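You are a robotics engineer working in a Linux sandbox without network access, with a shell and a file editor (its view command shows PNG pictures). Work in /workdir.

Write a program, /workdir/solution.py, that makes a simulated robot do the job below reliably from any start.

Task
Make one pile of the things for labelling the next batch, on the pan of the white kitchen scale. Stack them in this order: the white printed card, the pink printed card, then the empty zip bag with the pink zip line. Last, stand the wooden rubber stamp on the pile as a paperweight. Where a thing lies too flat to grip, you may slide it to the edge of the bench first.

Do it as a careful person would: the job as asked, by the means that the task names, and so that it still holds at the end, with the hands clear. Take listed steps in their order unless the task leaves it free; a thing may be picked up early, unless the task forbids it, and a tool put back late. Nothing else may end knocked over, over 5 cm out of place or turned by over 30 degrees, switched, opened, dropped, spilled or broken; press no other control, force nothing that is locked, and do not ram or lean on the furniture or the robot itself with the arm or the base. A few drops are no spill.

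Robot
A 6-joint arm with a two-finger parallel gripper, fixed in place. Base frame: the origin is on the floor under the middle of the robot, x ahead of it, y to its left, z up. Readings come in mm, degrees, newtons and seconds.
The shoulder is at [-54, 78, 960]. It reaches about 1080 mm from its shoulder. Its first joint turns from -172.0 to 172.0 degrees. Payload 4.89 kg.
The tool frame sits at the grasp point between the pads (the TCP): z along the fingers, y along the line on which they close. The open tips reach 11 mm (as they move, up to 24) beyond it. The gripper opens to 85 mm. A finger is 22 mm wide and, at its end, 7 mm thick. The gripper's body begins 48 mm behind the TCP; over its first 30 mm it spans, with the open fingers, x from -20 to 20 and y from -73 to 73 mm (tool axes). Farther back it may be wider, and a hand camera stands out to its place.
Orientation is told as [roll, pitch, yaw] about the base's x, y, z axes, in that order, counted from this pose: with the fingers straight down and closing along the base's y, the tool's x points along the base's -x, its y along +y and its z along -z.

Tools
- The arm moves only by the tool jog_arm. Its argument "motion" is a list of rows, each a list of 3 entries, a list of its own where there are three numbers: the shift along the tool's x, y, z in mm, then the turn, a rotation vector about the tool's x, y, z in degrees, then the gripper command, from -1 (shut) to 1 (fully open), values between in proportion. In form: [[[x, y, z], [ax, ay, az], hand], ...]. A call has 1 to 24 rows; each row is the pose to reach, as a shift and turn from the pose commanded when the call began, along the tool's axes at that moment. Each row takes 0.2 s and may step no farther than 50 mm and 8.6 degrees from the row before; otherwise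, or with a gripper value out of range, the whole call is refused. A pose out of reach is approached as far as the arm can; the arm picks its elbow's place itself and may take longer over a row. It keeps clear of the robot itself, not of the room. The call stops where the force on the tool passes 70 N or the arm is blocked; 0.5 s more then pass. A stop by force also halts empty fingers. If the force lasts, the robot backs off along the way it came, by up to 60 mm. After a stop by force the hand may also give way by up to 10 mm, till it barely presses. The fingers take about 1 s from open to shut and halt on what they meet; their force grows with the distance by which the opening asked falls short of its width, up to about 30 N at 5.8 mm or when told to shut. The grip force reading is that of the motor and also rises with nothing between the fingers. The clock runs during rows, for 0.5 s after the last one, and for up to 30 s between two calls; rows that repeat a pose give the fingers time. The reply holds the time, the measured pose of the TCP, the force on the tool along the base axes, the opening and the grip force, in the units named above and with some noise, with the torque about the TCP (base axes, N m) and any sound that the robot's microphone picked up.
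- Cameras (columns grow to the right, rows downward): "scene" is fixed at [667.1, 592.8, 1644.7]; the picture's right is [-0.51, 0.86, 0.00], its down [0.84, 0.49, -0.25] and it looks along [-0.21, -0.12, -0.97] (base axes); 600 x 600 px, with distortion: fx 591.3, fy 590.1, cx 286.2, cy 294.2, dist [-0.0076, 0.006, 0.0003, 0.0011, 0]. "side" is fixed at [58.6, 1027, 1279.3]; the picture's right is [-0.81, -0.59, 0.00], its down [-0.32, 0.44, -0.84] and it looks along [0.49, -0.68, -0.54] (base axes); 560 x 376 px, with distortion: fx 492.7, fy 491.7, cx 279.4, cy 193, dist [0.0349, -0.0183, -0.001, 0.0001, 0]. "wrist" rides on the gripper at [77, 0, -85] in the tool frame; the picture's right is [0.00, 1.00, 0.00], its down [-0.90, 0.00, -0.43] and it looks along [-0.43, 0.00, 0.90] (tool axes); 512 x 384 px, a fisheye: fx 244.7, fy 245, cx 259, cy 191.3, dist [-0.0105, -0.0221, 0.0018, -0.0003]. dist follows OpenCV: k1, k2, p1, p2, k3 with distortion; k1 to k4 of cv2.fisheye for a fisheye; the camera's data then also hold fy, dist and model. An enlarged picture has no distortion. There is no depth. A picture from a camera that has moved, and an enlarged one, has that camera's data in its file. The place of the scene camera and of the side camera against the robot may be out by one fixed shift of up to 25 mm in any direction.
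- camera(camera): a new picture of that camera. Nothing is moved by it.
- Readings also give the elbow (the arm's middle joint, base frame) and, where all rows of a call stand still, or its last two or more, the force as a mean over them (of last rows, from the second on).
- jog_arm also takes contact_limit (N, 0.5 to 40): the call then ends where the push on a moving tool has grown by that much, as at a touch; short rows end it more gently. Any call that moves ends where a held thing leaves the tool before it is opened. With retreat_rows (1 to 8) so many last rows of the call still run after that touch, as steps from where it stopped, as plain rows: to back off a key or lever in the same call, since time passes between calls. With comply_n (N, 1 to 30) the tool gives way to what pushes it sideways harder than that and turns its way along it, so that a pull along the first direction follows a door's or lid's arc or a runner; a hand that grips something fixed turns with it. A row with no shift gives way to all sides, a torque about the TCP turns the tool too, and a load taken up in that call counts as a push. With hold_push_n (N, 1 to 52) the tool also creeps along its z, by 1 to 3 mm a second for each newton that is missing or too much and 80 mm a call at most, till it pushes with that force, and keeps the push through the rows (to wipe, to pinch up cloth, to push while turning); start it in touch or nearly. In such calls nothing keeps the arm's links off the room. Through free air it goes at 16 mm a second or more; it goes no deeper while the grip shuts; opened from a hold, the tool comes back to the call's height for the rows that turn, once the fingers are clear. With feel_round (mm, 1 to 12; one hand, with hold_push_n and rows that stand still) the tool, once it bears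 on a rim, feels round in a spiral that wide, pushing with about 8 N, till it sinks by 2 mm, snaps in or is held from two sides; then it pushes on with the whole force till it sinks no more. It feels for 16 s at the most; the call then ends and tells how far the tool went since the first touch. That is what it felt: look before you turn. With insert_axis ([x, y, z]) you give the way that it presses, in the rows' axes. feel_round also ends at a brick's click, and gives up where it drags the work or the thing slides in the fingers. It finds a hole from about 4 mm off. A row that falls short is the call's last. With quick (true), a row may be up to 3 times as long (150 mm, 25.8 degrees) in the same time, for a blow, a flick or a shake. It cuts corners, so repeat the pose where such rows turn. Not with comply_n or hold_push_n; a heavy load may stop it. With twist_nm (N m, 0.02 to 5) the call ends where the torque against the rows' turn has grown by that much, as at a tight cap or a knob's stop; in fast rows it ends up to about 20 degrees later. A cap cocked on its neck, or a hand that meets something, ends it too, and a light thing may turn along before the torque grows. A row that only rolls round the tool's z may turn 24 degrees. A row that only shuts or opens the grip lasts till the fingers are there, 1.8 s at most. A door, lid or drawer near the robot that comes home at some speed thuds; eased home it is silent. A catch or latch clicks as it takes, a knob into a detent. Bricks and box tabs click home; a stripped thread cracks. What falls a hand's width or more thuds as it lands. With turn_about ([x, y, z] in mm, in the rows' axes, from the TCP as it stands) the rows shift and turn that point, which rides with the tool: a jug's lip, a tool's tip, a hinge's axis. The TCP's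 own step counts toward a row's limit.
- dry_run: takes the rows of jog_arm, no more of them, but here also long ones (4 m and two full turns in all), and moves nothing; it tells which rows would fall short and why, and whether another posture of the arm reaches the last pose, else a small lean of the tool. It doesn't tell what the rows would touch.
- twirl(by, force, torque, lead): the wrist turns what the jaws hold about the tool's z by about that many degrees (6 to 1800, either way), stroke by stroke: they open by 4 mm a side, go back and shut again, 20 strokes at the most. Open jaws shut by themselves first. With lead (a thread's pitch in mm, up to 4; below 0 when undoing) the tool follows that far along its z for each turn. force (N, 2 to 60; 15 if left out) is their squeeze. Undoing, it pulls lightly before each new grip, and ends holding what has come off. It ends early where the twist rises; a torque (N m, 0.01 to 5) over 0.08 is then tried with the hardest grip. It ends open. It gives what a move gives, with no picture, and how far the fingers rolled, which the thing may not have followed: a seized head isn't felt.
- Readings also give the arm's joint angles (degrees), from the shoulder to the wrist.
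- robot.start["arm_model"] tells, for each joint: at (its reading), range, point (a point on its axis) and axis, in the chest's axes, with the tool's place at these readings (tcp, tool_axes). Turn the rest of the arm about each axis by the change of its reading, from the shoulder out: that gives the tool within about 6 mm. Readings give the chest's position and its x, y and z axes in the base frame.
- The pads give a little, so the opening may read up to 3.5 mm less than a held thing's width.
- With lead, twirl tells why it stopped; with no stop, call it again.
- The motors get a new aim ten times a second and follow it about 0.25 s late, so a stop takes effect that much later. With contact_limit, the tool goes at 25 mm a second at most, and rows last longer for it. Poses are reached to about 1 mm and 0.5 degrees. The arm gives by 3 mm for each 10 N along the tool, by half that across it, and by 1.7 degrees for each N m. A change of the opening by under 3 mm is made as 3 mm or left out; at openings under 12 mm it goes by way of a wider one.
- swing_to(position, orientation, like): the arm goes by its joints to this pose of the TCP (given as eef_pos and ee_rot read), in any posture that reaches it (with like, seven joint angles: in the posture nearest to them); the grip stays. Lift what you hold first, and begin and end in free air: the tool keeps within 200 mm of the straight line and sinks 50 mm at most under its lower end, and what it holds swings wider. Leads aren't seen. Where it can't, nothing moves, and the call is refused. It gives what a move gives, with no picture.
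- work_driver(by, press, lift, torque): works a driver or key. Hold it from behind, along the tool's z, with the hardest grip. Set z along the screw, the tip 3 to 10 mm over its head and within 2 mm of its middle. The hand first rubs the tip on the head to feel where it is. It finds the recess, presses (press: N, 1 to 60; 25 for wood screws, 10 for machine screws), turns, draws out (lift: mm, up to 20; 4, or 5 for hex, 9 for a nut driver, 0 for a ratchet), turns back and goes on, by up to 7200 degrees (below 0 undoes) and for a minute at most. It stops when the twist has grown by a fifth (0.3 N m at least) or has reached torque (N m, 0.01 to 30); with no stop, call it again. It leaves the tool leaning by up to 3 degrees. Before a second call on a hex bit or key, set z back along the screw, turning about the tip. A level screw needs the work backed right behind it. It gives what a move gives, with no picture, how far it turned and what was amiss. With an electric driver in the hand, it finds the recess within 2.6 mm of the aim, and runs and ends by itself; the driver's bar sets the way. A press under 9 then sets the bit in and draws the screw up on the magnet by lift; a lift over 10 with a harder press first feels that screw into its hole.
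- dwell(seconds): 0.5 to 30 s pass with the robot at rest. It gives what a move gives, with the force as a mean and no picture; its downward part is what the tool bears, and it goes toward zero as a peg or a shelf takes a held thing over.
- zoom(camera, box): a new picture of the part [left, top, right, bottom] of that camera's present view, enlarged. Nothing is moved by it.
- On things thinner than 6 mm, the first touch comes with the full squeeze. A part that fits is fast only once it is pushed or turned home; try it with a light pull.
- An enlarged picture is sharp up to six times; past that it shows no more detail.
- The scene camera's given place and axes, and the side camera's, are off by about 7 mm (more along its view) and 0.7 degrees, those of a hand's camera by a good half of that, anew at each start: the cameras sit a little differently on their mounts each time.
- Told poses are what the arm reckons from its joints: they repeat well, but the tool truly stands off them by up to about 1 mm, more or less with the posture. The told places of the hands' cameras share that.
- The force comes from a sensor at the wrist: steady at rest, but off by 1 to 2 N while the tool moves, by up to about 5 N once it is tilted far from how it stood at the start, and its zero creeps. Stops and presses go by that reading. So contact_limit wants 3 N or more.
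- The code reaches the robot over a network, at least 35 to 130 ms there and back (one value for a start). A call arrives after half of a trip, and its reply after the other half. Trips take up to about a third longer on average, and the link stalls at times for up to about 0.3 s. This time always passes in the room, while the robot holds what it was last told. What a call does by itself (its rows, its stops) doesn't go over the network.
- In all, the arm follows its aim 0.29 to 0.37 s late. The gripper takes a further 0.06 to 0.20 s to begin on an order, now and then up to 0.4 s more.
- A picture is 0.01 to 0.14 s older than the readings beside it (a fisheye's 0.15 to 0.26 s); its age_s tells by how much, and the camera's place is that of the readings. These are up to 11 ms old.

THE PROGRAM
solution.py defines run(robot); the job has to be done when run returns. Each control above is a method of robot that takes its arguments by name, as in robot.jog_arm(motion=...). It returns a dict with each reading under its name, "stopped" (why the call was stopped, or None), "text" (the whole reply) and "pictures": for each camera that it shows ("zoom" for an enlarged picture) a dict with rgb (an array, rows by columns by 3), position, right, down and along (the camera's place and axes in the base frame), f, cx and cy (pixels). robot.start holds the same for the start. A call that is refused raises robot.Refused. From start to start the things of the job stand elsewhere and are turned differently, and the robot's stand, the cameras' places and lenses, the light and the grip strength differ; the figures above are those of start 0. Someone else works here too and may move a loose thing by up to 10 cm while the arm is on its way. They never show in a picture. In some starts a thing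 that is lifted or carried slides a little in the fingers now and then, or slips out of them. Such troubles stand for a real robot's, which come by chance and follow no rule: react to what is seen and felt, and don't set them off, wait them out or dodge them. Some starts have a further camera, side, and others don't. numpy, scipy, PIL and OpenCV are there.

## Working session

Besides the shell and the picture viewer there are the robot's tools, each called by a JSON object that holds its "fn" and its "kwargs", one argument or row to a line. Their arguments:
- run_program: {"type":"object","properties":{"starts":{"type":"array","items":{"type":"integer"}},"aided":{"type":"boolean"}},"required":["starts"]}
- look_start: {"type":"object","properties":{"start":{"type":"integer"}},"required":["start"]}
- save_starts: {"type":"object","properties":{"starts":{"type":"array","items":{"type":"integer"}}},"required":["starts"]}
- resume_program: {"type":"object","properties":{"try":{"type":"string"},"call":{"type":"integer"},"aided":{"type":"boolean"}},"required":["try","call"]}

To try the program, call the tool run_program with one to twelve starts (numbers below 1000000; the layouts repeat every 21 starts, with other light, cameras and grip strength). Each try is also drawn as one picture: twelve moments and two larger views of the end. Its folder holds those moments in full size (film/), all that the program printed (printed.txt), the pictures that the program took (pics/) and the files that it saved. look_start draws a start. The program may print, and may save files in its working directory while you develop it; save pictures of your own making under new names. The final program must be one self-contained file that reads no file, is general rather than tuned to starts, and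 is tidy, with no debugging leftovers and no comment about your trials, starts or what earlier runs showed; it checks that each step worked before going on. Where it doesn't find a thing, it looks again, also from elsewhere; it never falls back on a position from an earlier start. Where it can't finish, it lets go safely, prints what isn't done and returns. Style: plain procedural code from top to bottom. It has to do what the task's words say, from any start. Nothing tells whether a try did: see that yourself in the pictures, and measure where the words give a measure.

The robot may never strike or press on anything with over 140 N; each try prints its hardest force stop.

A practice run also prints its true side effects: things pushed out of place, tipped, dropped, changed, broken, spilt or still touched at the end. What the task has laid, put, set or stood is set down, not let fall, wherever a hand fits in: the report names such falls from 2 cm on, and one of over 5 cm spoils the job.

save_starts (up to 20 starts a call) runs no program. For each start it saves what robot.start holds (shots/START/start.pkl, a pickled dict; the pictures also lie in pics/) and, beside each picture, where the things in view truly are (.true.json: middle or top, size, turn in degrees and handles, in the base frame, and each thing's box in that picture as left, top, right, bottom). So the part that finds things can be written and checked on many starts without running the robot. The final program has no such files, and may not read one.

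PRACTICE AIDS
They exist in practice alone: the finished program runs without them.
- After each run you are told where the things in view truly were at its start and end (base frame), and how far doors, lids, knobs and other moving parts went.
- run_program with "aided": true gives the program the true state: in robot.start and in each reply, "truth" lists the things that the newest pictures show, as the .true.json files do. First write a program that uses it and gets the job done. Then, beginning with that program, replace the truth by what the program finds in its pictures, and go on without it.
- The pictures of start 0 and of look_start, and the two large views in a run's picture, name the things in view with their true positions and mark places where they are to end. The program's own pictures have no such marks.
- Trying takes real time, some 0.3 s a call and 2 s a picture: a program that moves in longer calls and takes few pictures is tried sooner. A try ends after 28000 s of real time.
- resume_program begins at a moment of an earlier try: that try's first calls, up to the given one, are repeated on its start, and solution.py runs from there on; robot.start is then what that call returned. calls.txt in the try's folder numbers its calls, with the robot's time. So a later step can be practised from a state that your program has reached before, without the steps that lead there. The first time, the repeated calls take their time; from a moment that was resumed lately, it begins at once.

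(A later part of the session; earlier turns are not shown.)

{"fn": "run_program", "kwargs": {
  "starts": [116,117,118,119,120,121,122,123,124,125],
  "aided": false
}}

```text
start 116: the program ran to its end; ended at 170 s after 95 calls; force stops 0; side effects: none; picture: runs/035_start116/film.png
truly, at the start (base frame, mm): spare white card middle [490.0, 660.0, 722.0], its own corners [[429.0, 618.0, 720.0], [556.0, 627.0, 720.0], [551.0, 702.0, 720.0], [424.0, 693.0, 720.0]], 100% lying open; kitchen scale pan top [773.0, 495.0, 738.0], turned -90.0 degrees; batch card middle [490.0, 560.0, 722.0], its own corners [[427.0, 522.0, 720.0], [553.0, 522.0, 720.0], [553.0, 598.0, 720.0], [427.0, 598.0, 720.0]], 100% lying open; large zip bag middle [508.0, 780.0, 721.0], its own corners [[574.0, 740.0, 721.0], [571.0, 825.0, 721.0], [446.0, 820.0, 720.0], [449.0, 735.0, 720.0]], 100% lying open; rubber stamp middle [497.0, 106.0, 759.0], turned 114.0 degrees
truly, at the end (base frame, mm): spare white card middle [776.0, 496.0, 739.0], its own corners [[715.0, 455.0, 739.0], [842.0, 462.0, 738.0], [838.0, 538.0, 738.0], [711.0, 531.0, 738.0]], 100% lying open; kitchen scale pan top [773.0, 495.0, 738.0], turned -90.0 degrees; batch card middle [779.0, 496.0, 739.0], its own corners [[716.0, 457.0, 739.0], [843.0, 460.0, 739.0], [841.0, 536.0, 739.0], [714.0, 533.0, 739.0]], 100% lying open; large zip bag middle [769.0, 495.0, 740.0], its own corners [[834.0, 454.0, 740.0], [833.0, 539.0, 741.0], [709.0, 537.0, 739.0], [709.0, 452.0, 740.0]], 100% lying open; rubber stamp middle [772.0, 496.0, 779.0], turned 114.0 degrees; kitchen scale middle [755.0, 495.0, 729.0], turned -90.0 degrees; kitchen scale tare button middle [669.0, 440.0, 739.0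], slid to -0.0 (shut 0.0, open 2.0); spoon middle [755.0, 620.0, 729.0], turned 178.0 degrees; small yellow bowl middle [965.0, 475.0, 744.0], turned 0.0 degrees; mixed cracker bag middle [750.0, 232.0, 887.0], turned -167.0 degrees; mixed cracker bag middle [821.0, 219.0, 890.0], turned 145.0 degrees; mixed cracker bag middle [729.0, 224.0, 827.0], turned -142.0 degrees; cream cracker middle [956.0, 635.0, 727.0], turned 180.0 degrees; red cracker middle [968.0, 615.0, 727.0], turned -120.0 degrees; mixed cracker bag middle [794.0, 220.0, 820.0], turned 154.0 degrees; mixed cracker bag middle [724.0, 187.0, 914.0], turned -171.0 degrees
truly, parts that move: sealer arm turns from -22 (shut) to 0 (open) degrees: -22 at the start, -22 to -22 on the way, -22 at the end; sealer timer dial turns from -120 (shut) to 120 (open) degrees: -85.7 at the start, -85.7 to -85.7 on the way, -85.7 at the end; kitchen scale tare button slides from 0 (shut) to 2 (open) mm: -0 at the start, -0 to -0 on the way, -0 at the end
Done: the white card, the pink card and the zip bag lie on the pan, under the stamp.
The scale shows 52 g.

start 117: the program ran to its end; ended at 171 s after 93 calls; force stops 0; side effects: none; picture: runs/035_start117/film.png
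truly, at the start (base frame, mm): spare white card middle [490.0, 660.0, 722.0], its own corners [[429.0, 618.0, 720.0], [556.0, 627.0, 720.0], [551.0, 702.0, 720.0], [424.0, 693.0, 720.0]], 100% lying open; kitchen scale pan top [773.0, 495.0, 738.0], turned -90.0 degrees; batch card middle [490.0, 560.0, 722.0], its own corners [[427.0, 522.0, 720.0], [553.0, 522.0, 720.0], [553.0, 598.0, 720.0], [427.0, 598.0, 720.0]], 100% lying open; large zip bag middle [508.0, 780.0, 721.0], its own corners [[574.0, 740.0, 721.0], [571.0, 825.0, 721.0], [446.0, 820.0, 720.0], [449.0, 735.0, 720.0]], 100% lying open; rubber stamp middle [502.0, 173.0, 759.0], turned -80.0 degrees; mixed cracker bag middle [682.0, 188.0, 908.0], turned -110.0 degrees; mixed cracker bag middle [724.0, 187.0, 914.0], turned -171.0 degrees; mixed cracker bag middle [674.0, 181.0, 851.0], turned -123.0 degrees; mixed cracker bag middle [663.0, 121.0, 886.0], turned -76.0 degrees; mixed cracker bag middle [750.0, 232.0, 887.0], turned -167.0 degrees; mixed cracker bag middle [692.0, 157.0, 860.0], turned -78.0 degrees; mixed cracker bag middle [720.0, 129.0, 908.0], turned -90.0 degrees; mixed cracker bag middle [729.0, 224.0, 827.0], turned -142.0 degrees; mixed cracker bag middle [729.0, 134.0, 889.0], turned 152.0 degrees; mixed cracker bag middle [722.0, 97.0, 918.0], turned 154.0 degrees; mixed cracker bag middle [786.0, 191.0, 891.0], turned 18.0 degrees
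truly, at the end (base frame, mm): spare white card middle [774.0, 496.0, 739.0], its own corners [[711.0, 457.0, 738.0], [838.0, 458.0, 738.0], [837.0, 534.0, 738.0], [711.0, 533.0, 738.0]], 100% lying open; kitchen scale pan top [773.0, 495.0, 738.0], turned -90.0 degrees; batch card middle [772.0, 496.0, 739.0], its own corners [[710.0, 457.0, 739.0], [837.0, 459.0, 739.0], [835.0, 535.0, 739.0], [708.0, 533.0, 739.0]], 100% lying open; large zip bag middle [767.0, 497.0, 740.0], its own corners [[832.0, 455.0, 739.0], [831.0, 540.0, 740.0], [706.0, 538.0, 739.0], [707.0, 453.0, 740.0]], 100% lying open; rubber stamp middle [774.0, 496.0, 779.0], turned -79.0 degrees; kitchen scale middle [755.0, 495.0, 729.0], turned -90.0 degrees; kitchen scale tare button middle [669.0, 440.0, 739.0], slid to -0.0 (shut 0.0, open 2.0); spoon middle [755.0, 620.0, 729.0], turned 178.0 degrees; small yellow bowl middle [965.0, 475.0, 744.0], turned 0.0 degrees; mixed cracker bag middle [750.0, 232.0, 887.0], turned -167.0 degrees; mixed cracker bag middle [821.0, 219.0, 890.0], turned 145.0 degrees; mixed cracker bag middle [729.0, 224.0, 827.0], turned -142.0 degrees; cream cracker middle [956.0, 635.0, 727.0], turned 180.0 degrees; red cracker middle [968.0, 615.0, 727.0], turned -120.0 degrees; mixed cracker bag middle [794.0, 220.0, 820.0], turned 154.0 degrees; mixed cracker bag middle [724.0, 187.0, 914.0], turned -171.0 degrees
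truly, parts that move: sealer timer dial turns from -120 (shut) to 120 (open) degrees: -85.7 at the start, -85.7 to -85.7 on the way, -85.7 at the end; sealer arm turns from -22 (shut) to 0 (open) degrees: -22 at the start, -22 to -22 on the way, -22 at the end; kitchen scale tare button slides from 0 (shut) to 2 (open) mm: -0 at the start, -0 to -0 on the way, -0 at the end
Done: the white card, the pink card and the zip bag lie on the pan, under the stamp.
The scale shows 52 g.

start 118: the program ran to its end; ended at 186 s after 107 calls; force stops 0; side effects: none; picture: runs/035_start118/film.png
truly, at the start (base frame, mm): spare white card middle [540.0, 610.0, 722.0], its own corners [[479.0, 568.0, 720.0], [606.0, 577.0, 720.0], [601.0, 652.0, 720.0], [474.0, 643.0, 720.0]], 100% lying open; kitchen scale pan top [823.0, 445.0, 738.0], turned -90.0 degrees; batch card middle [540.0, 510.0, 722.0], its own corners [[477.0, 472.0, 720.0], [603.0, 472.0, 720.0], [603.0, 548.0, 720.0], [477.0, 548.0, 720.0]], 100% lying open; large zip bag middle [558.0, 730.0, 721.0], its own corners [[624.0, 690.0, 721.0], [621.0, 775.0, 721.0], [496.0, 770.0, 720.0], [499.0, 685.0, 720.0]], 100% lying open; rubber stamp middle [481.0, 31.0, 759.0], turned -53.0 degrees
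truly, at the end (base frame, mm): spare white card middle [821.0, 444.0, 739.0], its own corners [[757.0, 406.0, 739.0], [884.0, 405.0, 738.0], [885.0, 481.0, 738.0], [758.0, 482.0, 738.0]], 100% lying open; kitchen scale pan top [823.0, 445.0, 738.0], turned -90.0 degrees; batch card middle [826.0, 444.0, 739.0], its own corners [[763.0, 405.0, 739.0], [890.0, 406.0, 739.0], [889.0, 482.0, 739.0], [762.0, 481.0, 739.0]], 100% lying open; large zip bag middle [819.0, 444.0, 740.0], its own corners [[884.0, 402.0, 740.0], [884.0, 487.0, 741.0], [759.0, 487.0, 740.0], [759.0, 402.0, 740.0]], 100% lying open; rubber stamp middle [824.0, 447.0, 779.0], turned -60.0 degrees; kitchen scale middle [805.0, 445.0, 729.0], turned -90.0 degrees; kitchen scale tare button middle [719.0, 390.0, 739.0], slid to -0.0 (shut 0.0, open 2.0); spoon middle [805.0, 570.0, 729.0], turned 178.0 degrees; mixed cracker bag middle [800.0, 182.0, 887.0], turned -167.0 degrees; small yellow bowl middle [1015.0, 425.0, 744.0], turned 0.0 degrees; mixed cracker bag middle [871.0, 169.0, 890.0], turned 145.0 degrees; mixed cracker bag middle [779.0, 174.0, 827.0], turned -142.0 degrees; cream cracker middle [1006.0, 585.0, 727.0], turned 180.0 degrees; red cracker middle [1018.0, 565.0, 727.0], turned -120.0 degrees; mixed cracker bag middle [844.0, 170.0, 820.0], turned 154.0 degrees; mixed cracker bag middle [774.0, 137.0, 914.0], turned -171.0 degrees
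truly, parts that move: sealer timer dial turns from -120 (shut) to 120 (open) degrees: -85.7 at the start, -85.7 to -85.7 on the way, -85.7 at the end; sealer arm turns from -22 (shut) to 0 (open) degrees: -22 at the start, -22 to -22 on the way, -22 at the end; kitchen scale tare button slides from 0 (shut) to 2 (open) mm: -0 at the start, -0 to -0 on the way, -0 at the end
Done: the white card, the pink card and the zip bag lie on the pan, under the stamp.
The scale shows 52 g.

start 119: the program ran to its end; ended at 170 s after 92 calls; force stops 0; side effects: none; picture: runs/035_start119/film.png
truly, at the start (base frame, mm): spare white card middle [440.0, 560.0, 722.0], its own corners [[379.0, 518.0, 720.0], [506.0, 527.0, 720.0], [501.0, 602.0, 720.0], [374.0, 593.0, 720.0]], 100% lying open; kitchen scale pan top [723.0, 395.0, 738.0], turned -90.0 degrees; batch card middle [440.0, 460.0, 722.0], its own corners [[377.0, 422.0, 720.0], [503.0, 422.0, 720.0], [503.0, 498.0, 720.0], [377.0, 498.0, 720.0]], 100% lying open; large zip bag middle [458.0, 680.0, 721.0], its own corners [[524.0, 640.0, 721.0], [521.0, 725.0, 721.0], [396.0, 720.0, 720.0], [399.0, 635.0, 720.0]], 100% lying open; rubber stamp middle [510.0, 221.0, 759.0], turned 136.0 degrees; mixed cracker bag middle [659.0, -40.0, 873.0], turned -40.0 degrees; mixed cracker bag middle [723.0, -51.0, 900.0], turned 60.0 degrees; mixed cracker bag middle [672.0, -3.0, 918.0], turned 154.0 degrees; mixed cracker bag middle [613.0, 21.0, 886.0], turned -76.0 degrees; mixed cracker bag middle [743.0, -58.0, 860.0], turned -162.0 degrees; mixed cracker bag middle [670.0, 29.0, 908.0], turned -90.0 degrees; mixed cracker bag middle [721.0, 8.0, 907.0], turned 4.0 degrees; mixed cracker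 bag middle [674.0, -44.0, 823.0], turned -24.0 degrees; mixed cracker bag middle [679.0, 34.0, 889.0], turned 152.0 degrees; mixed cracker bag middle [624.0, 8.0, 821.0], turned -83.0 degrees; mixed cracker bag middle [758.0, 10.0, 917.0], turned 144.0 degrees
truly, at the end (base frame, mm): spare white card middle [724.0, 396.0, 739.0], its own corners [[662.0, 357.0, 739.0], [789.0, 360.0, 738.0], [787.0, 436.0, 738.0], [660.0, 432.0, 738.0]], 100% lying open; kitchen scale pan top [723.0, 395.0, 738.0], turned -90.0 degrees; batch card middle [725.0, 395.0, 739.0], its own corners [[661.0, 358.0, 739.0], [788.0, 357.0, 739.0], [788.0, 433.0, 739.0], [661.0, 433.0, 739.0]], 100% lying open; large zip bag middle [720.0, 395.0, 740.0], its own corners [[784.0, 352.0, 740.0], [785.0, 437.0, 741.0], [660.0, 439.0, 740.0], [659.0, 354.0, 740.0]], 100% lying open; rubber stamp middle [723.0, 397.0, 779.0], turned 136.0 degrees; kitchen scale middle [705.0, 395.0, 729.0], turned -90.0 degrees; kitchen scale tare button middle [619.0, 340.0, 739.0], slid to -0.0 (shut 0.0, open 2.0); spoon middle [705.0, 520.0, 729.0], turned 178.0 degrees; small yellow bowl middle [915.0, 375.0, 744.0], turned 0.0 degrees; mixed cracker bag middle [700.0, 132.0, 887.0], turned -167.0 degrees; mixed cracker bag middle [771.0, 119.0, 890.0], turned 145.0 degrees; mixed cracker bag middle [679.0, 124.0, 827.0], turned -142.0 degrees; cream cracker middle [906.0, 535.0, 727.0], turned 180.0 degrees; red cracker middle [918.0, 515.0, 727.0], turned -120.0 degrees; mixed cracker bag middle [744.0, 120.0, 820.0], turned 154.0 degrees; mixed cracker bag middle [674.0, 87.0, 914.0], turned -171.0 degrees
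truly, parts that move: sealer arm turns from -22 (shut) to 0 (open) degrees: -22 at the start, -22 to -22 on the way, -22 at the end; sealer timer dial turns from -120 (shut) to 120 (open) degrees: -85.7 at the start, -85.7 to -85.7 on the way, -85.7 at the end; kitchen scale tare button slides from 0 (shut) to 2 (open) mm: -0 at the start, -0 to -0 on the way, -0 at the end
Done: the white card, the pink card and the zip bag lie on the pan, under the stamp.
The scale shows 52 g.

start 120: the program ran to its end; ended at 165 s after 93 calls; force stops 0; side effects: none; picture: runs/035_start120/film.png
truly, at the start (base frame, mm): spare white card middle [490.0, 610.0, 722.0], its own corners [[429.0, 568.0, 720.0], [556.0, 577.0, 720.0], [551.0, 652.0, 720.0], [424.0, 643.0, 720.0]], 100% lying open; kitchen scale pan top [773.0, 445.0, 738.0], turned -90.0 degrees; batch card middle [490.0, 510.0, 722.0], its own corners [[427.0, 472.0, 720.0], [553.0, 472.0, 720.0], [553.0, 548.0, 720.0], [427.0, 548.0, 720.0]], 100% lying open; large zip bag middle [508.0, 730.0, 721.0], its own corners [[574.0, 690.0, 721.0], [571.0, 775.0, 721.0], [446.0, 770.0, 720.0], [449.0, 685.0, 720.0]], 100% lying open; rubber stamp middle [410.0, 277.0, 759.0], turned -36.0 degrees
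truly, at the end (base frame, mm): spare white card middle [774.0, 444.0, 739.0], its own corners [[711.0, 405.0, 739.0], [838.0, 407.0, 738.0], [837.0, 483.0, 738.0], [710.0, 481.0, 738.0]], 100% lying open; kitchen scale pan top [773.0, 445.0, 738.0], turned -90.0 degrees; batch card middle [777.0, 445.0, 739.0], its own corners [[713.0, 407.0, 739.0], [840.0, 406.0, 739.0], [841.0, 482.0, 739.0], [714.0, 483.0, 739.0]], 100% lying open; large zip bag middle [769.0, 445.0, 740.0], its own corners [[833.0, 402.0, 740.0], [834.0, 487.0, 741.0], [709.0, 488.0, 739.0], [708.0, 403.0, 740.0]], 100% lying open; rubber stamp middle [774.0, 446.0, 779.0], turned -40.0 degrees; kitchen scale middle [755.0, 445.0, 729.0], turned -90.0 degrees; kitchen scale tare button middle [669.0, 390.0, 739.0], slid to -0.0 (shut 0.0, open 2.0); spoon middle [755.0, 570.0, 729.0], turned 178.0 degrees; small yellow bowl middle [965.0, 425.0, 744.0], turned 0.0 degrees; mixed cracker bag middle [750.0, 182.0, 887.0], turned -167.0 degrees; cream cracker middle [956.0, 585.0, 727.0], turned 180.0 degrees; mixed cracker bag middle [821.0, 169.0, 890.0], turned 145.0 degrees; mixed cracker bag middle [729.0, 174.0, 827.0], turned -142.0 degrees; red cracker middle [968.0, 565.0, 727.0], turned -120.0 degrees; mixed cracker bag middle [794.0, 170.0, 820.0], turned 154.0 degrees; orange cracker middle [968.0, 605.0, 727.0], turned 120.0 degrees
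truly, parts that move: sealer arm turns from -22 (shut) to 0 (open) degrees: -22 at the start, -22 to -22 on the way, -22 at the end; sealer timer dial turns from -120 (shut) to 120 (open) degrees: -85.7 at the start, -85.7 to -85.7 on the way, -85.7 at the end; kitchen scale tare button slides from 0 (shut) to 2 (open) mm: -0 at the start, -0 to -0 on the way, -0 at the end
Done: the white card, the pink card and the zip bag lie on the pan, under the stamp.
The scale shows 52 g.

start 121: the program ran to its end; ended at 191 s after 107 calls; force stops 0; side effects: none; picture: runs/035_start121/film.png
truly, at the start (base frame, mm): spare white card middle [440.0, 660.0, 722.0], its own corners [[379.0, 618.0, 720.0], [506.0, 627.0, 720.0], [501.0, 702.0, 720.0], [374.0, 693.0, 720.0]], 100% lying open; kitchen scale pan top [723.0, 495.0, 738.0], turned -90.0 degrees; batch card middle [440.0, 560.0, 722.0], its own corners [[377.0, 522.0, 720.0], [503.0, 522.0, 720.0], [503.0, 598.0, 720.0], [377.0, 598.0, 720.0]], 100% lying open; large zip bag middle [458.0, 780.0, 721.0], its own corners [[524.0, 740.0, 721.0], [521.0, 825.0, 721.0], [396.0, 820.0, 720.0], [399.0, 735.0, 720.0]], 100% lying open; rubber stamp middle [357.0, 113.0, 759.0], turned 151.0 degrees; kitchen scale tare button middle [619.0, 440.0, 739.0], slid to -0.0 (shut 0.0, open 2.0)
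truly, at the end (base frame, mm): spare white card middle [726.0, 495.0, 739.0], its own corners [[662.0, 457.0, 739.0], [789.0, 457.0, 738.0], [789.0, 533.0, 738.0], [662.0, 533.0, 738.0]], 100% lying open; kitchen scale pan top [723.0, 495.0, 738.0], turned -90.0 degrees; batch card middle [724.0, 494.0, 739.0], its own corners [[661.0, 456.0, 739.0], [788.0, 456.0, 739.0], [788.0, 532.0, 739.0], [661.0, 532.0, 739.0]], 100% lying open; large zip bag middle [719.0, 496.0, 740.0], its own corners [[784.0, 455.0, 740.0], [783.0, 540.0, 741.0], [658.0, 537.0, 739.0], [659.0, 452.0, 740.0]], 100% lying open; rubber stamp middle [722.0, 495.0, 779.0], turned 141.0 degrees; kitchen scale middle [705.0, 495.0, 729.0], turned -90.0 degrees; kitchen scale tare button middle [619.0, 440.0, 739.0], slid to -0.0 (shut 0.0, open 2.0); spoon middle [705.0, 620.0, 729.0], turned 178.0 degrees; mixed cracker bag middle [700.0, 232.0, 887.0], turned -167.0 degrees; small yellow bowl middle [915.0, 475.0, 744.0], turned 0.0 degrees; mixed cracker bag middle [771.0, 219.0, 890.0], turned 145.0 degrees; mixed cracker bag middle [679.0, 224.0, 827.0], turned -142.0 degrees; cream cracker middle [906.0, 635.0, 727.0], turned 180.0 degrees; red cracker middle [918.0, 615.0, 727.0], turned -120.0 degrees; mixed cracker bag middle [744.0, 220.0, 820.0], turned 154.0 degrees; mixed cracker bag middle [674.0, 187.0, 914.0], turned -171.0 degrees
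truly, parts that move: kitchen scale tare button slides from 0 (shut) to 2 (open) mm: -0 at the start, -0 to -0 on the way, -0 at the end; sealer timer dial turns from -120 (shut) to 120 (open) degrees: -85.7 at the start, -85.7 to -85.7 on the way, -85.7 at the end; sealer arm turns from -22 (shut) to 0 (open) degrees: -22 at the start, -22 to -22 on the way, -22 at the end
Done: the white card, the pink card and the zip bag lie on the pan, under the stamp.
The scale shows 52 g.

start 122: the program ran to its end; ended at 214 s after 126 calls; force stops 0; side effects: none; picture: runs/035_start122/film.png
truly, at the start (base frame, mm): spare white card middle [490.0, 560.0, 722.0], its own corners [[429.0, 518.0, 720.0], [556.0, 527.0, 720.0], [551.0, 602.0, 720.0], [424.0, 593.0, 720.0]], 100% lying open; kitchen scale pan top [773.0, 395.0, 738.0], turned -90.0 degrees; batch card middle [490.0, 460.0, 722.0], its own corners [[427.0, 422.0, 720.0], [553.0, 422.0, 720.0], [553.0, 498.0, 720.0], [427.0, 498.0, 720.0]], 100% lying open; large zip bag middle [508.0, 680.0, 721.0], its own corners [[574.0, 640.0, 721.0], [571.0, 725.0, 721.0], [446.0, 720.0, 720.0], [449.0, 635.0, 720.0]], 100% lying open; rubber stamp middle [441.0, 279.0, 759.0], turned -34.0 degrees; mixed cracker bag middle [663.0, 21.0, 886.0], turned -76.0 degrees; mixed cracker bag middle [709.0, -40.0, 873.0], turned -40.0 degrees; mixed cracker bag middle [722.0, -3.0, 918.0], turned 154.0 degrees; mixed cracker bag middle [720.0, 29.0, 908.0], turned -90.0 degrees; mixed cracker bag middle [674.0, 8.0, 821.0], turned -83.0 degrees; mixed cracker bag middle [682.0, 88.0, 908.0], turned -110.0 degrees; mixed cracker bag middle [773.0, -51.0, 900.0], turned 60.0 degrees; mixed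 cracker bag middle [692.0, 57.0, 860.0], turned -78.0 degrees; mixed cracker bag middle [724.0, -44.0, 823.0], turned -24.0 degrees; mixed cracker bag middle [729.0, 34.0, 889.0], turned 152.0 degrees; mixed cracker bag middle [674.0, 81.0, 851.0], turned -123.0 degrees
truly, at the end (base frame, mm): spare white card middle [773.0, 395.0, 739.0], its own corners [[710.0, 357.0, 739.0], [837.0, 358.0, 738.0], [836.0, 434.0, 738.0], [709.0, 433.0, 738.0]], 100% lying open; kitchen scale pan top [773.0, 395.0, 738.0], turned -90.0 degrees; batch card middle [777.0, 396.0, 739.0], its own corners [[714.0, 357.0, 739.0], [841.0, 358.0, 739.0], [840.0, 434.0, 739.0], [713.0, 433.0, 739.0]], 100% lying open; large zip bag middle [773.0, 396.0, 740.0], its own corners [[838.0, 356.0, 739.0], [836.0, 441.0, 740.0], [712.0, 437.0, 740.0], [714.0, 352.0, 740.0]], 100% lying open; rubber stamp middle [773.0, 395.0, 779.0], turned -38.0 degrees; kitchen scale middle [755.0, 395.0, 729.0], turned -90.0 degrees; kitchen scale tare button middle [669.0, 340.0, 739.0], slid to -0.0 (shut 0.0, open 2.0); spoon middle [755.0, 520.0, 729.0], turned 178.0 degrees; small yellow bowl middle [965.0, 375.0, 744.0], turned 0.0 degrees; mixed cracker bag middle [750.0, 132.0, 887.0], turned -167.0 degrees; mixed cracker bag middle [821.0, 119.0, 890.0], turned 145.0 degrees; mixed cracker bag middle [729.0, 124.0, 827.0], turned -142.0 degrees; cream cracker middle [956.0, 535.0, 727.0], turned 180.0 degrees; red cracker middle [968.0, 515.0, 727.0], turned -120.0 degrees; mixed cracker bag middle [794.0, 120.0, 820.0], turned 154.0 degrees; mixed cracker bag middle [724.0, 87.0, 914.0], turned -171.0 degrees
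truly, parts that move: sealer timer dial turns from -120 (shut) to 120 (open) degrees: -85.7 at the start, -85.7 to -85.7 on the way, -85.7 at the end; sealer arm turns from -22 (shut) to 0 (open) degrees: -22 at the start, -22 to -22 on the way, -22 at the end; kitchen scale tare button slides from 0 (shut) to 2 (open) mm: -0 at the start, -0 to -0 on the way, -0 at the end
Done: the white card, the pink card and the zip bag lie on the pan, under the stamp.
The scale shows 52 g.

start 123: the program ran to its end; ended at 169 s after 92 calls; force stops 0; side effects: none; picture: runs/035_start123/film.png
truly, at the start (base frame, mm): spare white card middle [440.0, 610.0, 722.0], its own corners [[379.0, 568.0, 720.0], [506.0, 577.0, 720.0], [501.0, 652.0, 720.0], [374.0, 643.0, 720.0]], 100% lying open; kitchen scale pan top [723.0, 445.0, 738.0], turned -90.0 degrees; batch card middle [440.0, 510.0, 722.0], its own corners [[377.0, 472.0, 720.0], [503.0, 472.0, 720.0], [503.0, 548.0, 720.0], [377.0, 548.0, 720.0]], 100% lying open; large zip bag middle [458.0, 730.0, 721.0], its own corners [[524.0, 690.0, 721.0], [521.0, 775.0, 721.0], [396.0, 770.0, 720.0], [399.0, 685.0, 720.0]], 100% lying open; rubber stamp middle [375.0, 377.0, 759.0], turned 119.0 degrees; mixed cracker bag middle [632.0, 138.0, 908.0], turned -110.0 degrees; mixed cracker bag middle [613.0, 71.0, 886.0], turned -76.0 degrees; mixed cracker bag middle [670.0, 79.0, 908.0], turned -90.0 degrees; mixed cracker bag middle [674.0, 137.0, 914.0], turned -171.0 degrees; mixed cracker bag middle [672.0, 47.0, 918.0], turned 154.0 degrees; mixed cracker bag middle [642.0, 107.0, 860.0], turned -78.0 degrees; mixed cracker bag middle [624.0, 131.0, 851.0], turned -123.0 degrees;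 mixed cracker bag middle [679.0, 84.0, 889.0], turned 152.0 degrees; mixed cracker bag middle [700.0, 182.0, 887.0], turned -167.0 degrees; mixed cracker bag middle [659.0, 10.0, 873.0], turned -40.0 degrees; mixed cracker bag middle [721.0, 58.0, 907.0], turned 4.0 degrees
truly, at the end (base frame, mm): spare white card middle [724.0, 446.0, 739.0], its own corners [[661.0, 407.0, 738.0], [788.0, 409.0, 738.0], [787.0, 484.0, 738.0], [660.0, 483.0, 738.0]], 100% lying open; kitchen scale pan top [723.0, 445.0, 738.0], turned -90.0 degrees; batch card middle [725.0, 446.0, 739.0], its own corners [[661.0, 408.0, 739.0], [788.0, 408.0, 739.0], [788.0, 484.0, 739.0], [661.0, 484.0, 739.0]], 100% lying open; large zip bag middle [717.0, 446.0, 740.0], its own corners [[783.0, 405.0, 741.0], [781.0, 490.0, 741.0], [657.0, 488.0, 739.0], [658.0, 403.0, 740.0]], 100% lying open; rubber stamp middle [724.0, 446.0, 779.0], turned 119.0 degrees; kitchen scale middle [705.0, 445.0, 729.0], turned -90.0 degrees; kitchen scale tare button middle [619.0, 390.0, 739.0], slid to -0.0 (shut 0.0, open 2.0); spoon middle [705.0, 570.0, 729.0], turned 178.0 degrees; mixed cracker bag middle [700.0, 182.0, 887.0], turned -167.0 degrees; small yellow bowl middle [915.0, 425.0, 744.0], turned 0.0 degrees; mixed cracker bag middle [771.0, 169.0, 890.0], turned 145.0 degrees; mixed cracker bag middle [679.0, 174.0, 827.0], turned -142.0 degrees; cream cracker middle [906.0, 585.0, 727.0], turned 180.0 degrees; red cracker middle [918.0, 565.0, 727.0], turned -120.0 degrees; mixed cracker bag middle [744.0, 170.0, 820.0], turned 154.0 degrees; mixed cracker bag middle [674.0, 137.0, 914.0], turned -171.0 degrees
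truly, parts that move: sealer arm turns from -22 (shut) to 0 (open) degrees: -22 at the start, -22 to -22 on the way, -22 at the end; sealer timer dial turns from -120 (shut) to 120 (open) degrees: -85.7 at the start, -85.7 to -85.7 on the way, -85.7 at the end; kitchen scale tare button slides from 0 (shut) to 2 (open) mm: -0 at the start, -0 to -0 on the way, -0 at the end
Done: the white card, the pink card and the zip bag lie on the pan, under the stamp.
The scale shows 52 g.

start 124: the program ran to its end; ended at 165 s after 94 calls; force stops 0; side effects: none; picture: runs/035_start124/film.png
truly, at the start (base frame, mm): spare white card middle [440.0, 610.0, 722.0], its own corners [[379.0, 568.0, 720.0], [506.0, 577.0, 720.0], [501.0, 652.0, 720.0], [374.0, 643.0, 720.0]], 100% lying open; kitchen scale pan top [723.0, 445.0, 738.0], turned -90.0 degrees; batch card middle [440.0, 510.0, 722.0], its own corners [[377.0, 472.0, 720.0], [503.0, 472.0, 720.0], [503.0, 548.0, 720.0], [377.0, 548.0, 720.0]], 100% lying open; large zip bag middle [458.0, 730.0, 721.0], its own corners [[524.0, 690.0, 721.0], [521.0, 775.0, 721.0], [396.0, 770.0, 720.0], [399.0, 685.0, 720.0]], 100% lying open; rubber stamp middle [480.0, 171.0, 759.0], turned -4.0 degrees; mixed cracker bag middle [613.0, 71.0, 886.0], turned -76.0 degrees; mixed cracker bag middle [659.0, 10.0, 873.0], turned -40.0 degrees; mixed cracker bag middle [672.0, 47.0, 918.0], turned 154.0 degrees; mixed cracker bag middle [624.0, 58.0, 821.0], turned -83.0 degrees; mixed cracker bag middle [670.0, 79.0, 908.0], turned -90.0 degrees; mixed cracker bag middle [642.0, 107.0, 860.0], turned -78.0 degrees; mixed cracker bag middle [674.0, 6.0, 823.0], turned -24.0 degrees; mixed cracker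 bag middle [632.0, 138.0, 908.0], turned -110.0 degrees; mixed cracker bag middle [723.0, -1.0, 900.0], turned 60.0 degrees; mixed cracker bag middle [624.0, 131.0, 851.0], turned -123.0 degrees; mixed cracker bag middle [679.0, 84.0, 889.0], turned 152.0 degrees
truly, at the end (base frame, mm): spare white card middle [725.0, 446.0, 739.0], its own corners [[662.0, 406.0, 739.0], [789.0, 410.0, 738.0], [787.0, 485.0, 738.0], [660.0, 482.0, 738.0]], 100% lying open; kitchen scale pan top [723.0, 445.0, 738.0], turned -90.0 degrees; batch card middle [726.0, 444.0, 739.0], its own corners [[662.0, 407.0, 739.0], [789.0, 405.0, 739.0], [790.0, 481.0, 739.0], [663.0, 483.0, 739.0]], 100% lying open; large zip bag middle [719.0, 446.0, 740.0], its own corners [[784.0, 404.0, 740.0], [784.0, 489.0, 740.0], [659.0, 488.0, 740.0], [659.0, 403.0, 740.0]], 100% lying open; rubber stamp middle [724.0, 445.0, 779.0], turned -3.0 degrees; kitchen scale middle [705.0, 445.0, 729.0], turned -90.0 degrees; kitchen scale tare button middle [619.0, 390.0, 739.0], slid to -0.0 (shut 0.0, open 2.0); spoon middle [705.0, 570.0, 729.0], turned 178.0 degrees; small yellow bowl middle [915.0, 425.0, 744.0], turned 0.0 degrees; mixed cracker bag middle [700.0, 182.0, 887.0], turned -167.0 degrees; mixed cracker bag middle [771.0, 169.0, 890.0], turned 145.0 degrees; mixed cracker bag middle [679.0, 174.0, 827.0], turned -142.0 degrees; cream cracker middle [906.0, 585.0, 727.0], turned 180.0 degrees; red cracker middle [918.0, 565.0, 727.0], turned -120.0 degrees; mixed cracker bag middle [744.0, 170.0, 820.0], turned 154.0 degrees; mixed cracker bag middle [674.0, 137.0, 914.0], turned -171.0 degrees
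truly, parts that move: sealer timer dial turns from -120 (shut) to 120 (open) degrees: -85.7 at the start, -85.7 to -85.7 on the way, -85.7 at the end; sealer arm turns from -22 (shut) to 0 (open) degrees: -22 at the start, -22 to -22 on the way, -22 at the end; kitchen scale tare button slides from 0 (shut) to 2 (open) mm: -0 at the start, -0 to -0 on the way, -0 at the end
Done: the white card, the pink card and the zip bag lie on the pan, under the stamp.
The scale shows 52 g.

start 125: the program ran to its end; ended at 171 s after 92 calls; force stops 0; side effects: none; picture: runs/035_start125/film.png
truly, at the start (base frame, mm): spare white card middle [440.0, 560.0, 722.0], its own corners [[379.0, 518.0, 720.0], [506.0, 527.0, 720.0], [501.0, 602.0, 720.0], [374.0, 593.0, 720.0]], 100% lying open; kitchen scale pan top [723.0, 395.0, 738.0], turned -90.0 degrees; batch card middle [440.0, 460.0, 722.0], its own corners [[377.0, 422.0, 720.0], [503.0, 422.0, 720.0], [503.0, 498.0, 720.0], [377.0, 498.0, 720.0]], 100% lying open; large zip bag middle [458.0, 680.0, 721.0], its own corners [[524.0, 640.0, 721.0], [521.0, 725.0, 721.0], [396.0, 720.0, 720.0], [399.0, 635.0, 720.0]], 100% lying open; rubber stamp middle [602.0, 232.0, 759.0], turned -2.0 degrees; mixed cracker bag middle [632.0, 88.0, 908.0], turned -110.0 degrees; mixed cracker bag middle [674.0, 87.0, 914.0], turned -171.0 degrees; mixed cracker bag middle [624.0, 81.0, 851.0], turned -123.0 degrees; mixed cracker bag middle [700.0, 132.0, 887.0], turned -167.0 degrees; mixed cracker bag middle [679.0, 124.0, 827.0], turned -142.0 degrees; mixed cracker bag middle [642.0, 57.0, 860.0], turned -78.0 degrees; mixed cracker bag middle [613.0, 21.0, 886.0], turned -76.0 degrees; mixed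 cracker bag middle [670.0, 29.0, 908.0], turned -90.0 degrees; kitchen scale tare button middle [619.0, 340.0, 739.0], slid to -0.0 (shut 0.0, open 2.0); mixed cracker bag middle [679.0, 34.0, 889.0], turned 152.0 degrees; mixed cracker bag middle [665.0, 41.0, 840.0], turned 178.0 degrees
truly, at the end (base frame, mm): spare white card middle [724.0, 394.0, 739.0], its own corners [[661.0, 357.0, 739.0], [788.0, 356.0, 738.0], [788.0, 432.0, 738.0], [661.0, 433.0, 738.0]], 100% lying open; kitchen scale pan top [723.0, 395.0, 738.0], turned -90.0 degrees; batch card middle [723.0, 394.0, 739.0], its own corners [[659.0, 357.0, 739.0], [786.0, 355.0, 739.0], [787.0, 431.0, 739.0], [660.0, 433.0, 739.0]], 100% lying open; large zip bag middle [717.0, 395.0, 740.0], its own corners [[781.0, 352.0, 740.0], [782.0, 437.0, 740.0], [657.0, 438.0, 740.0], [657.0, 353.0, 740.0]], 100% lying open; rubber stamp middle [724.0, 396.0, 779.0], turned -4.0 degrees; kitchen scale middle [705.0, 395.0, 729.0], turned -90.0 degrees; kitchen scale tare button middle [619.0, 340.0, 739.0], slid to -0.0 (shut 0.0, open 2.0); spoon middle [705.0, 520.0, 729.0], turned 178.0 degrees; small yellow bowl middle [915.0, 375.0, 744.0], turned 0.0 degrees; mixed cracker bag middle [700.0, 132.0, 887.0], turned -167.0 degrees; mixed cracker bag middle [771.0, 119.0, 890.0], turned 145.0 degrees; mixed cracker bag middle [679.0, 124.0, 827.0], turned -142.0 degrees; cream cracker middle [906.0, 535.0, 727.0], turned 180.0 degrees; red cracker middle [918.0, 515.0, 727.0], turned -120.0 degrees; mixed cracker bag middle [744.0, 120.0, 820.0], turned 154.0 degrees; mixed cracker bag middle [674.0, 87.0, 914.0], turned -171.0 degrees
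truly, parts that move: kitchen scale tare button slides from 0 (shut) to 2 (open) mm: -0 at the start, -0 to -0 on the way, -0 at the end; sealer timer dial turns from -120 (shut) to 120 (open) degrees: -85.7 at the start, -85.7 to -85.7 on the way, -85.7 at the end; sealer arm turns from -22 (shut) to 0 (open) degrees: -22 at the start, -22 to -22 on the way, -22 at the end
Done: the white card, the pink card and the zip bag lie on the pan, under the stamp.
The scale shows 52 g.
```

```bash
cd /workdir && cmp w/sol.py solution.py
cat > w/tail.py <<'E'
import sys, glob
from PIL import Image, ImageDraw
out,n=sys.argv[1],int(sys.argv[2]); ds=sys.argv[3:]
W=Image.new('RGB',(n*200,150*len(ds)))
for r,d in enumerate(ds):
    for i,f in enumerate(sorted(glob.glob(d+'/pics/*_wrist.png')+glob.glob(d+'/pics/*_zoom.png'))[-n:]):
        if 'zoom' in f: im=Image.open(f).convert('RGB').resize((200,150))
        else: im=Image.open(f).convert('RGB').crop((70,0,440,280)).resize((200,150))
        ImageDraw.Draw(im).text((2,2),d[-3:]+' '+f.split('/')[-1][:3],fill='yellow'); W.paste(im,(200*i,150*r))
k=(n+1)//2
V=Image.new('RGB',(k*200,300*len(ds)))
for r in range(len(ds)):
    V.paste(W.crop((0,150*r,k*200,150*r+150)),(0,300*r)); V.paste(W.crop((k*200,150*r,n*200,150*r+150)),(0,300*r+150))
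V.save(out)
E
python w/tail.py /tmp/tl.png 16 runs/035_start118 runs/035_start121 runs/035_start122
```

```text
(no output)
```

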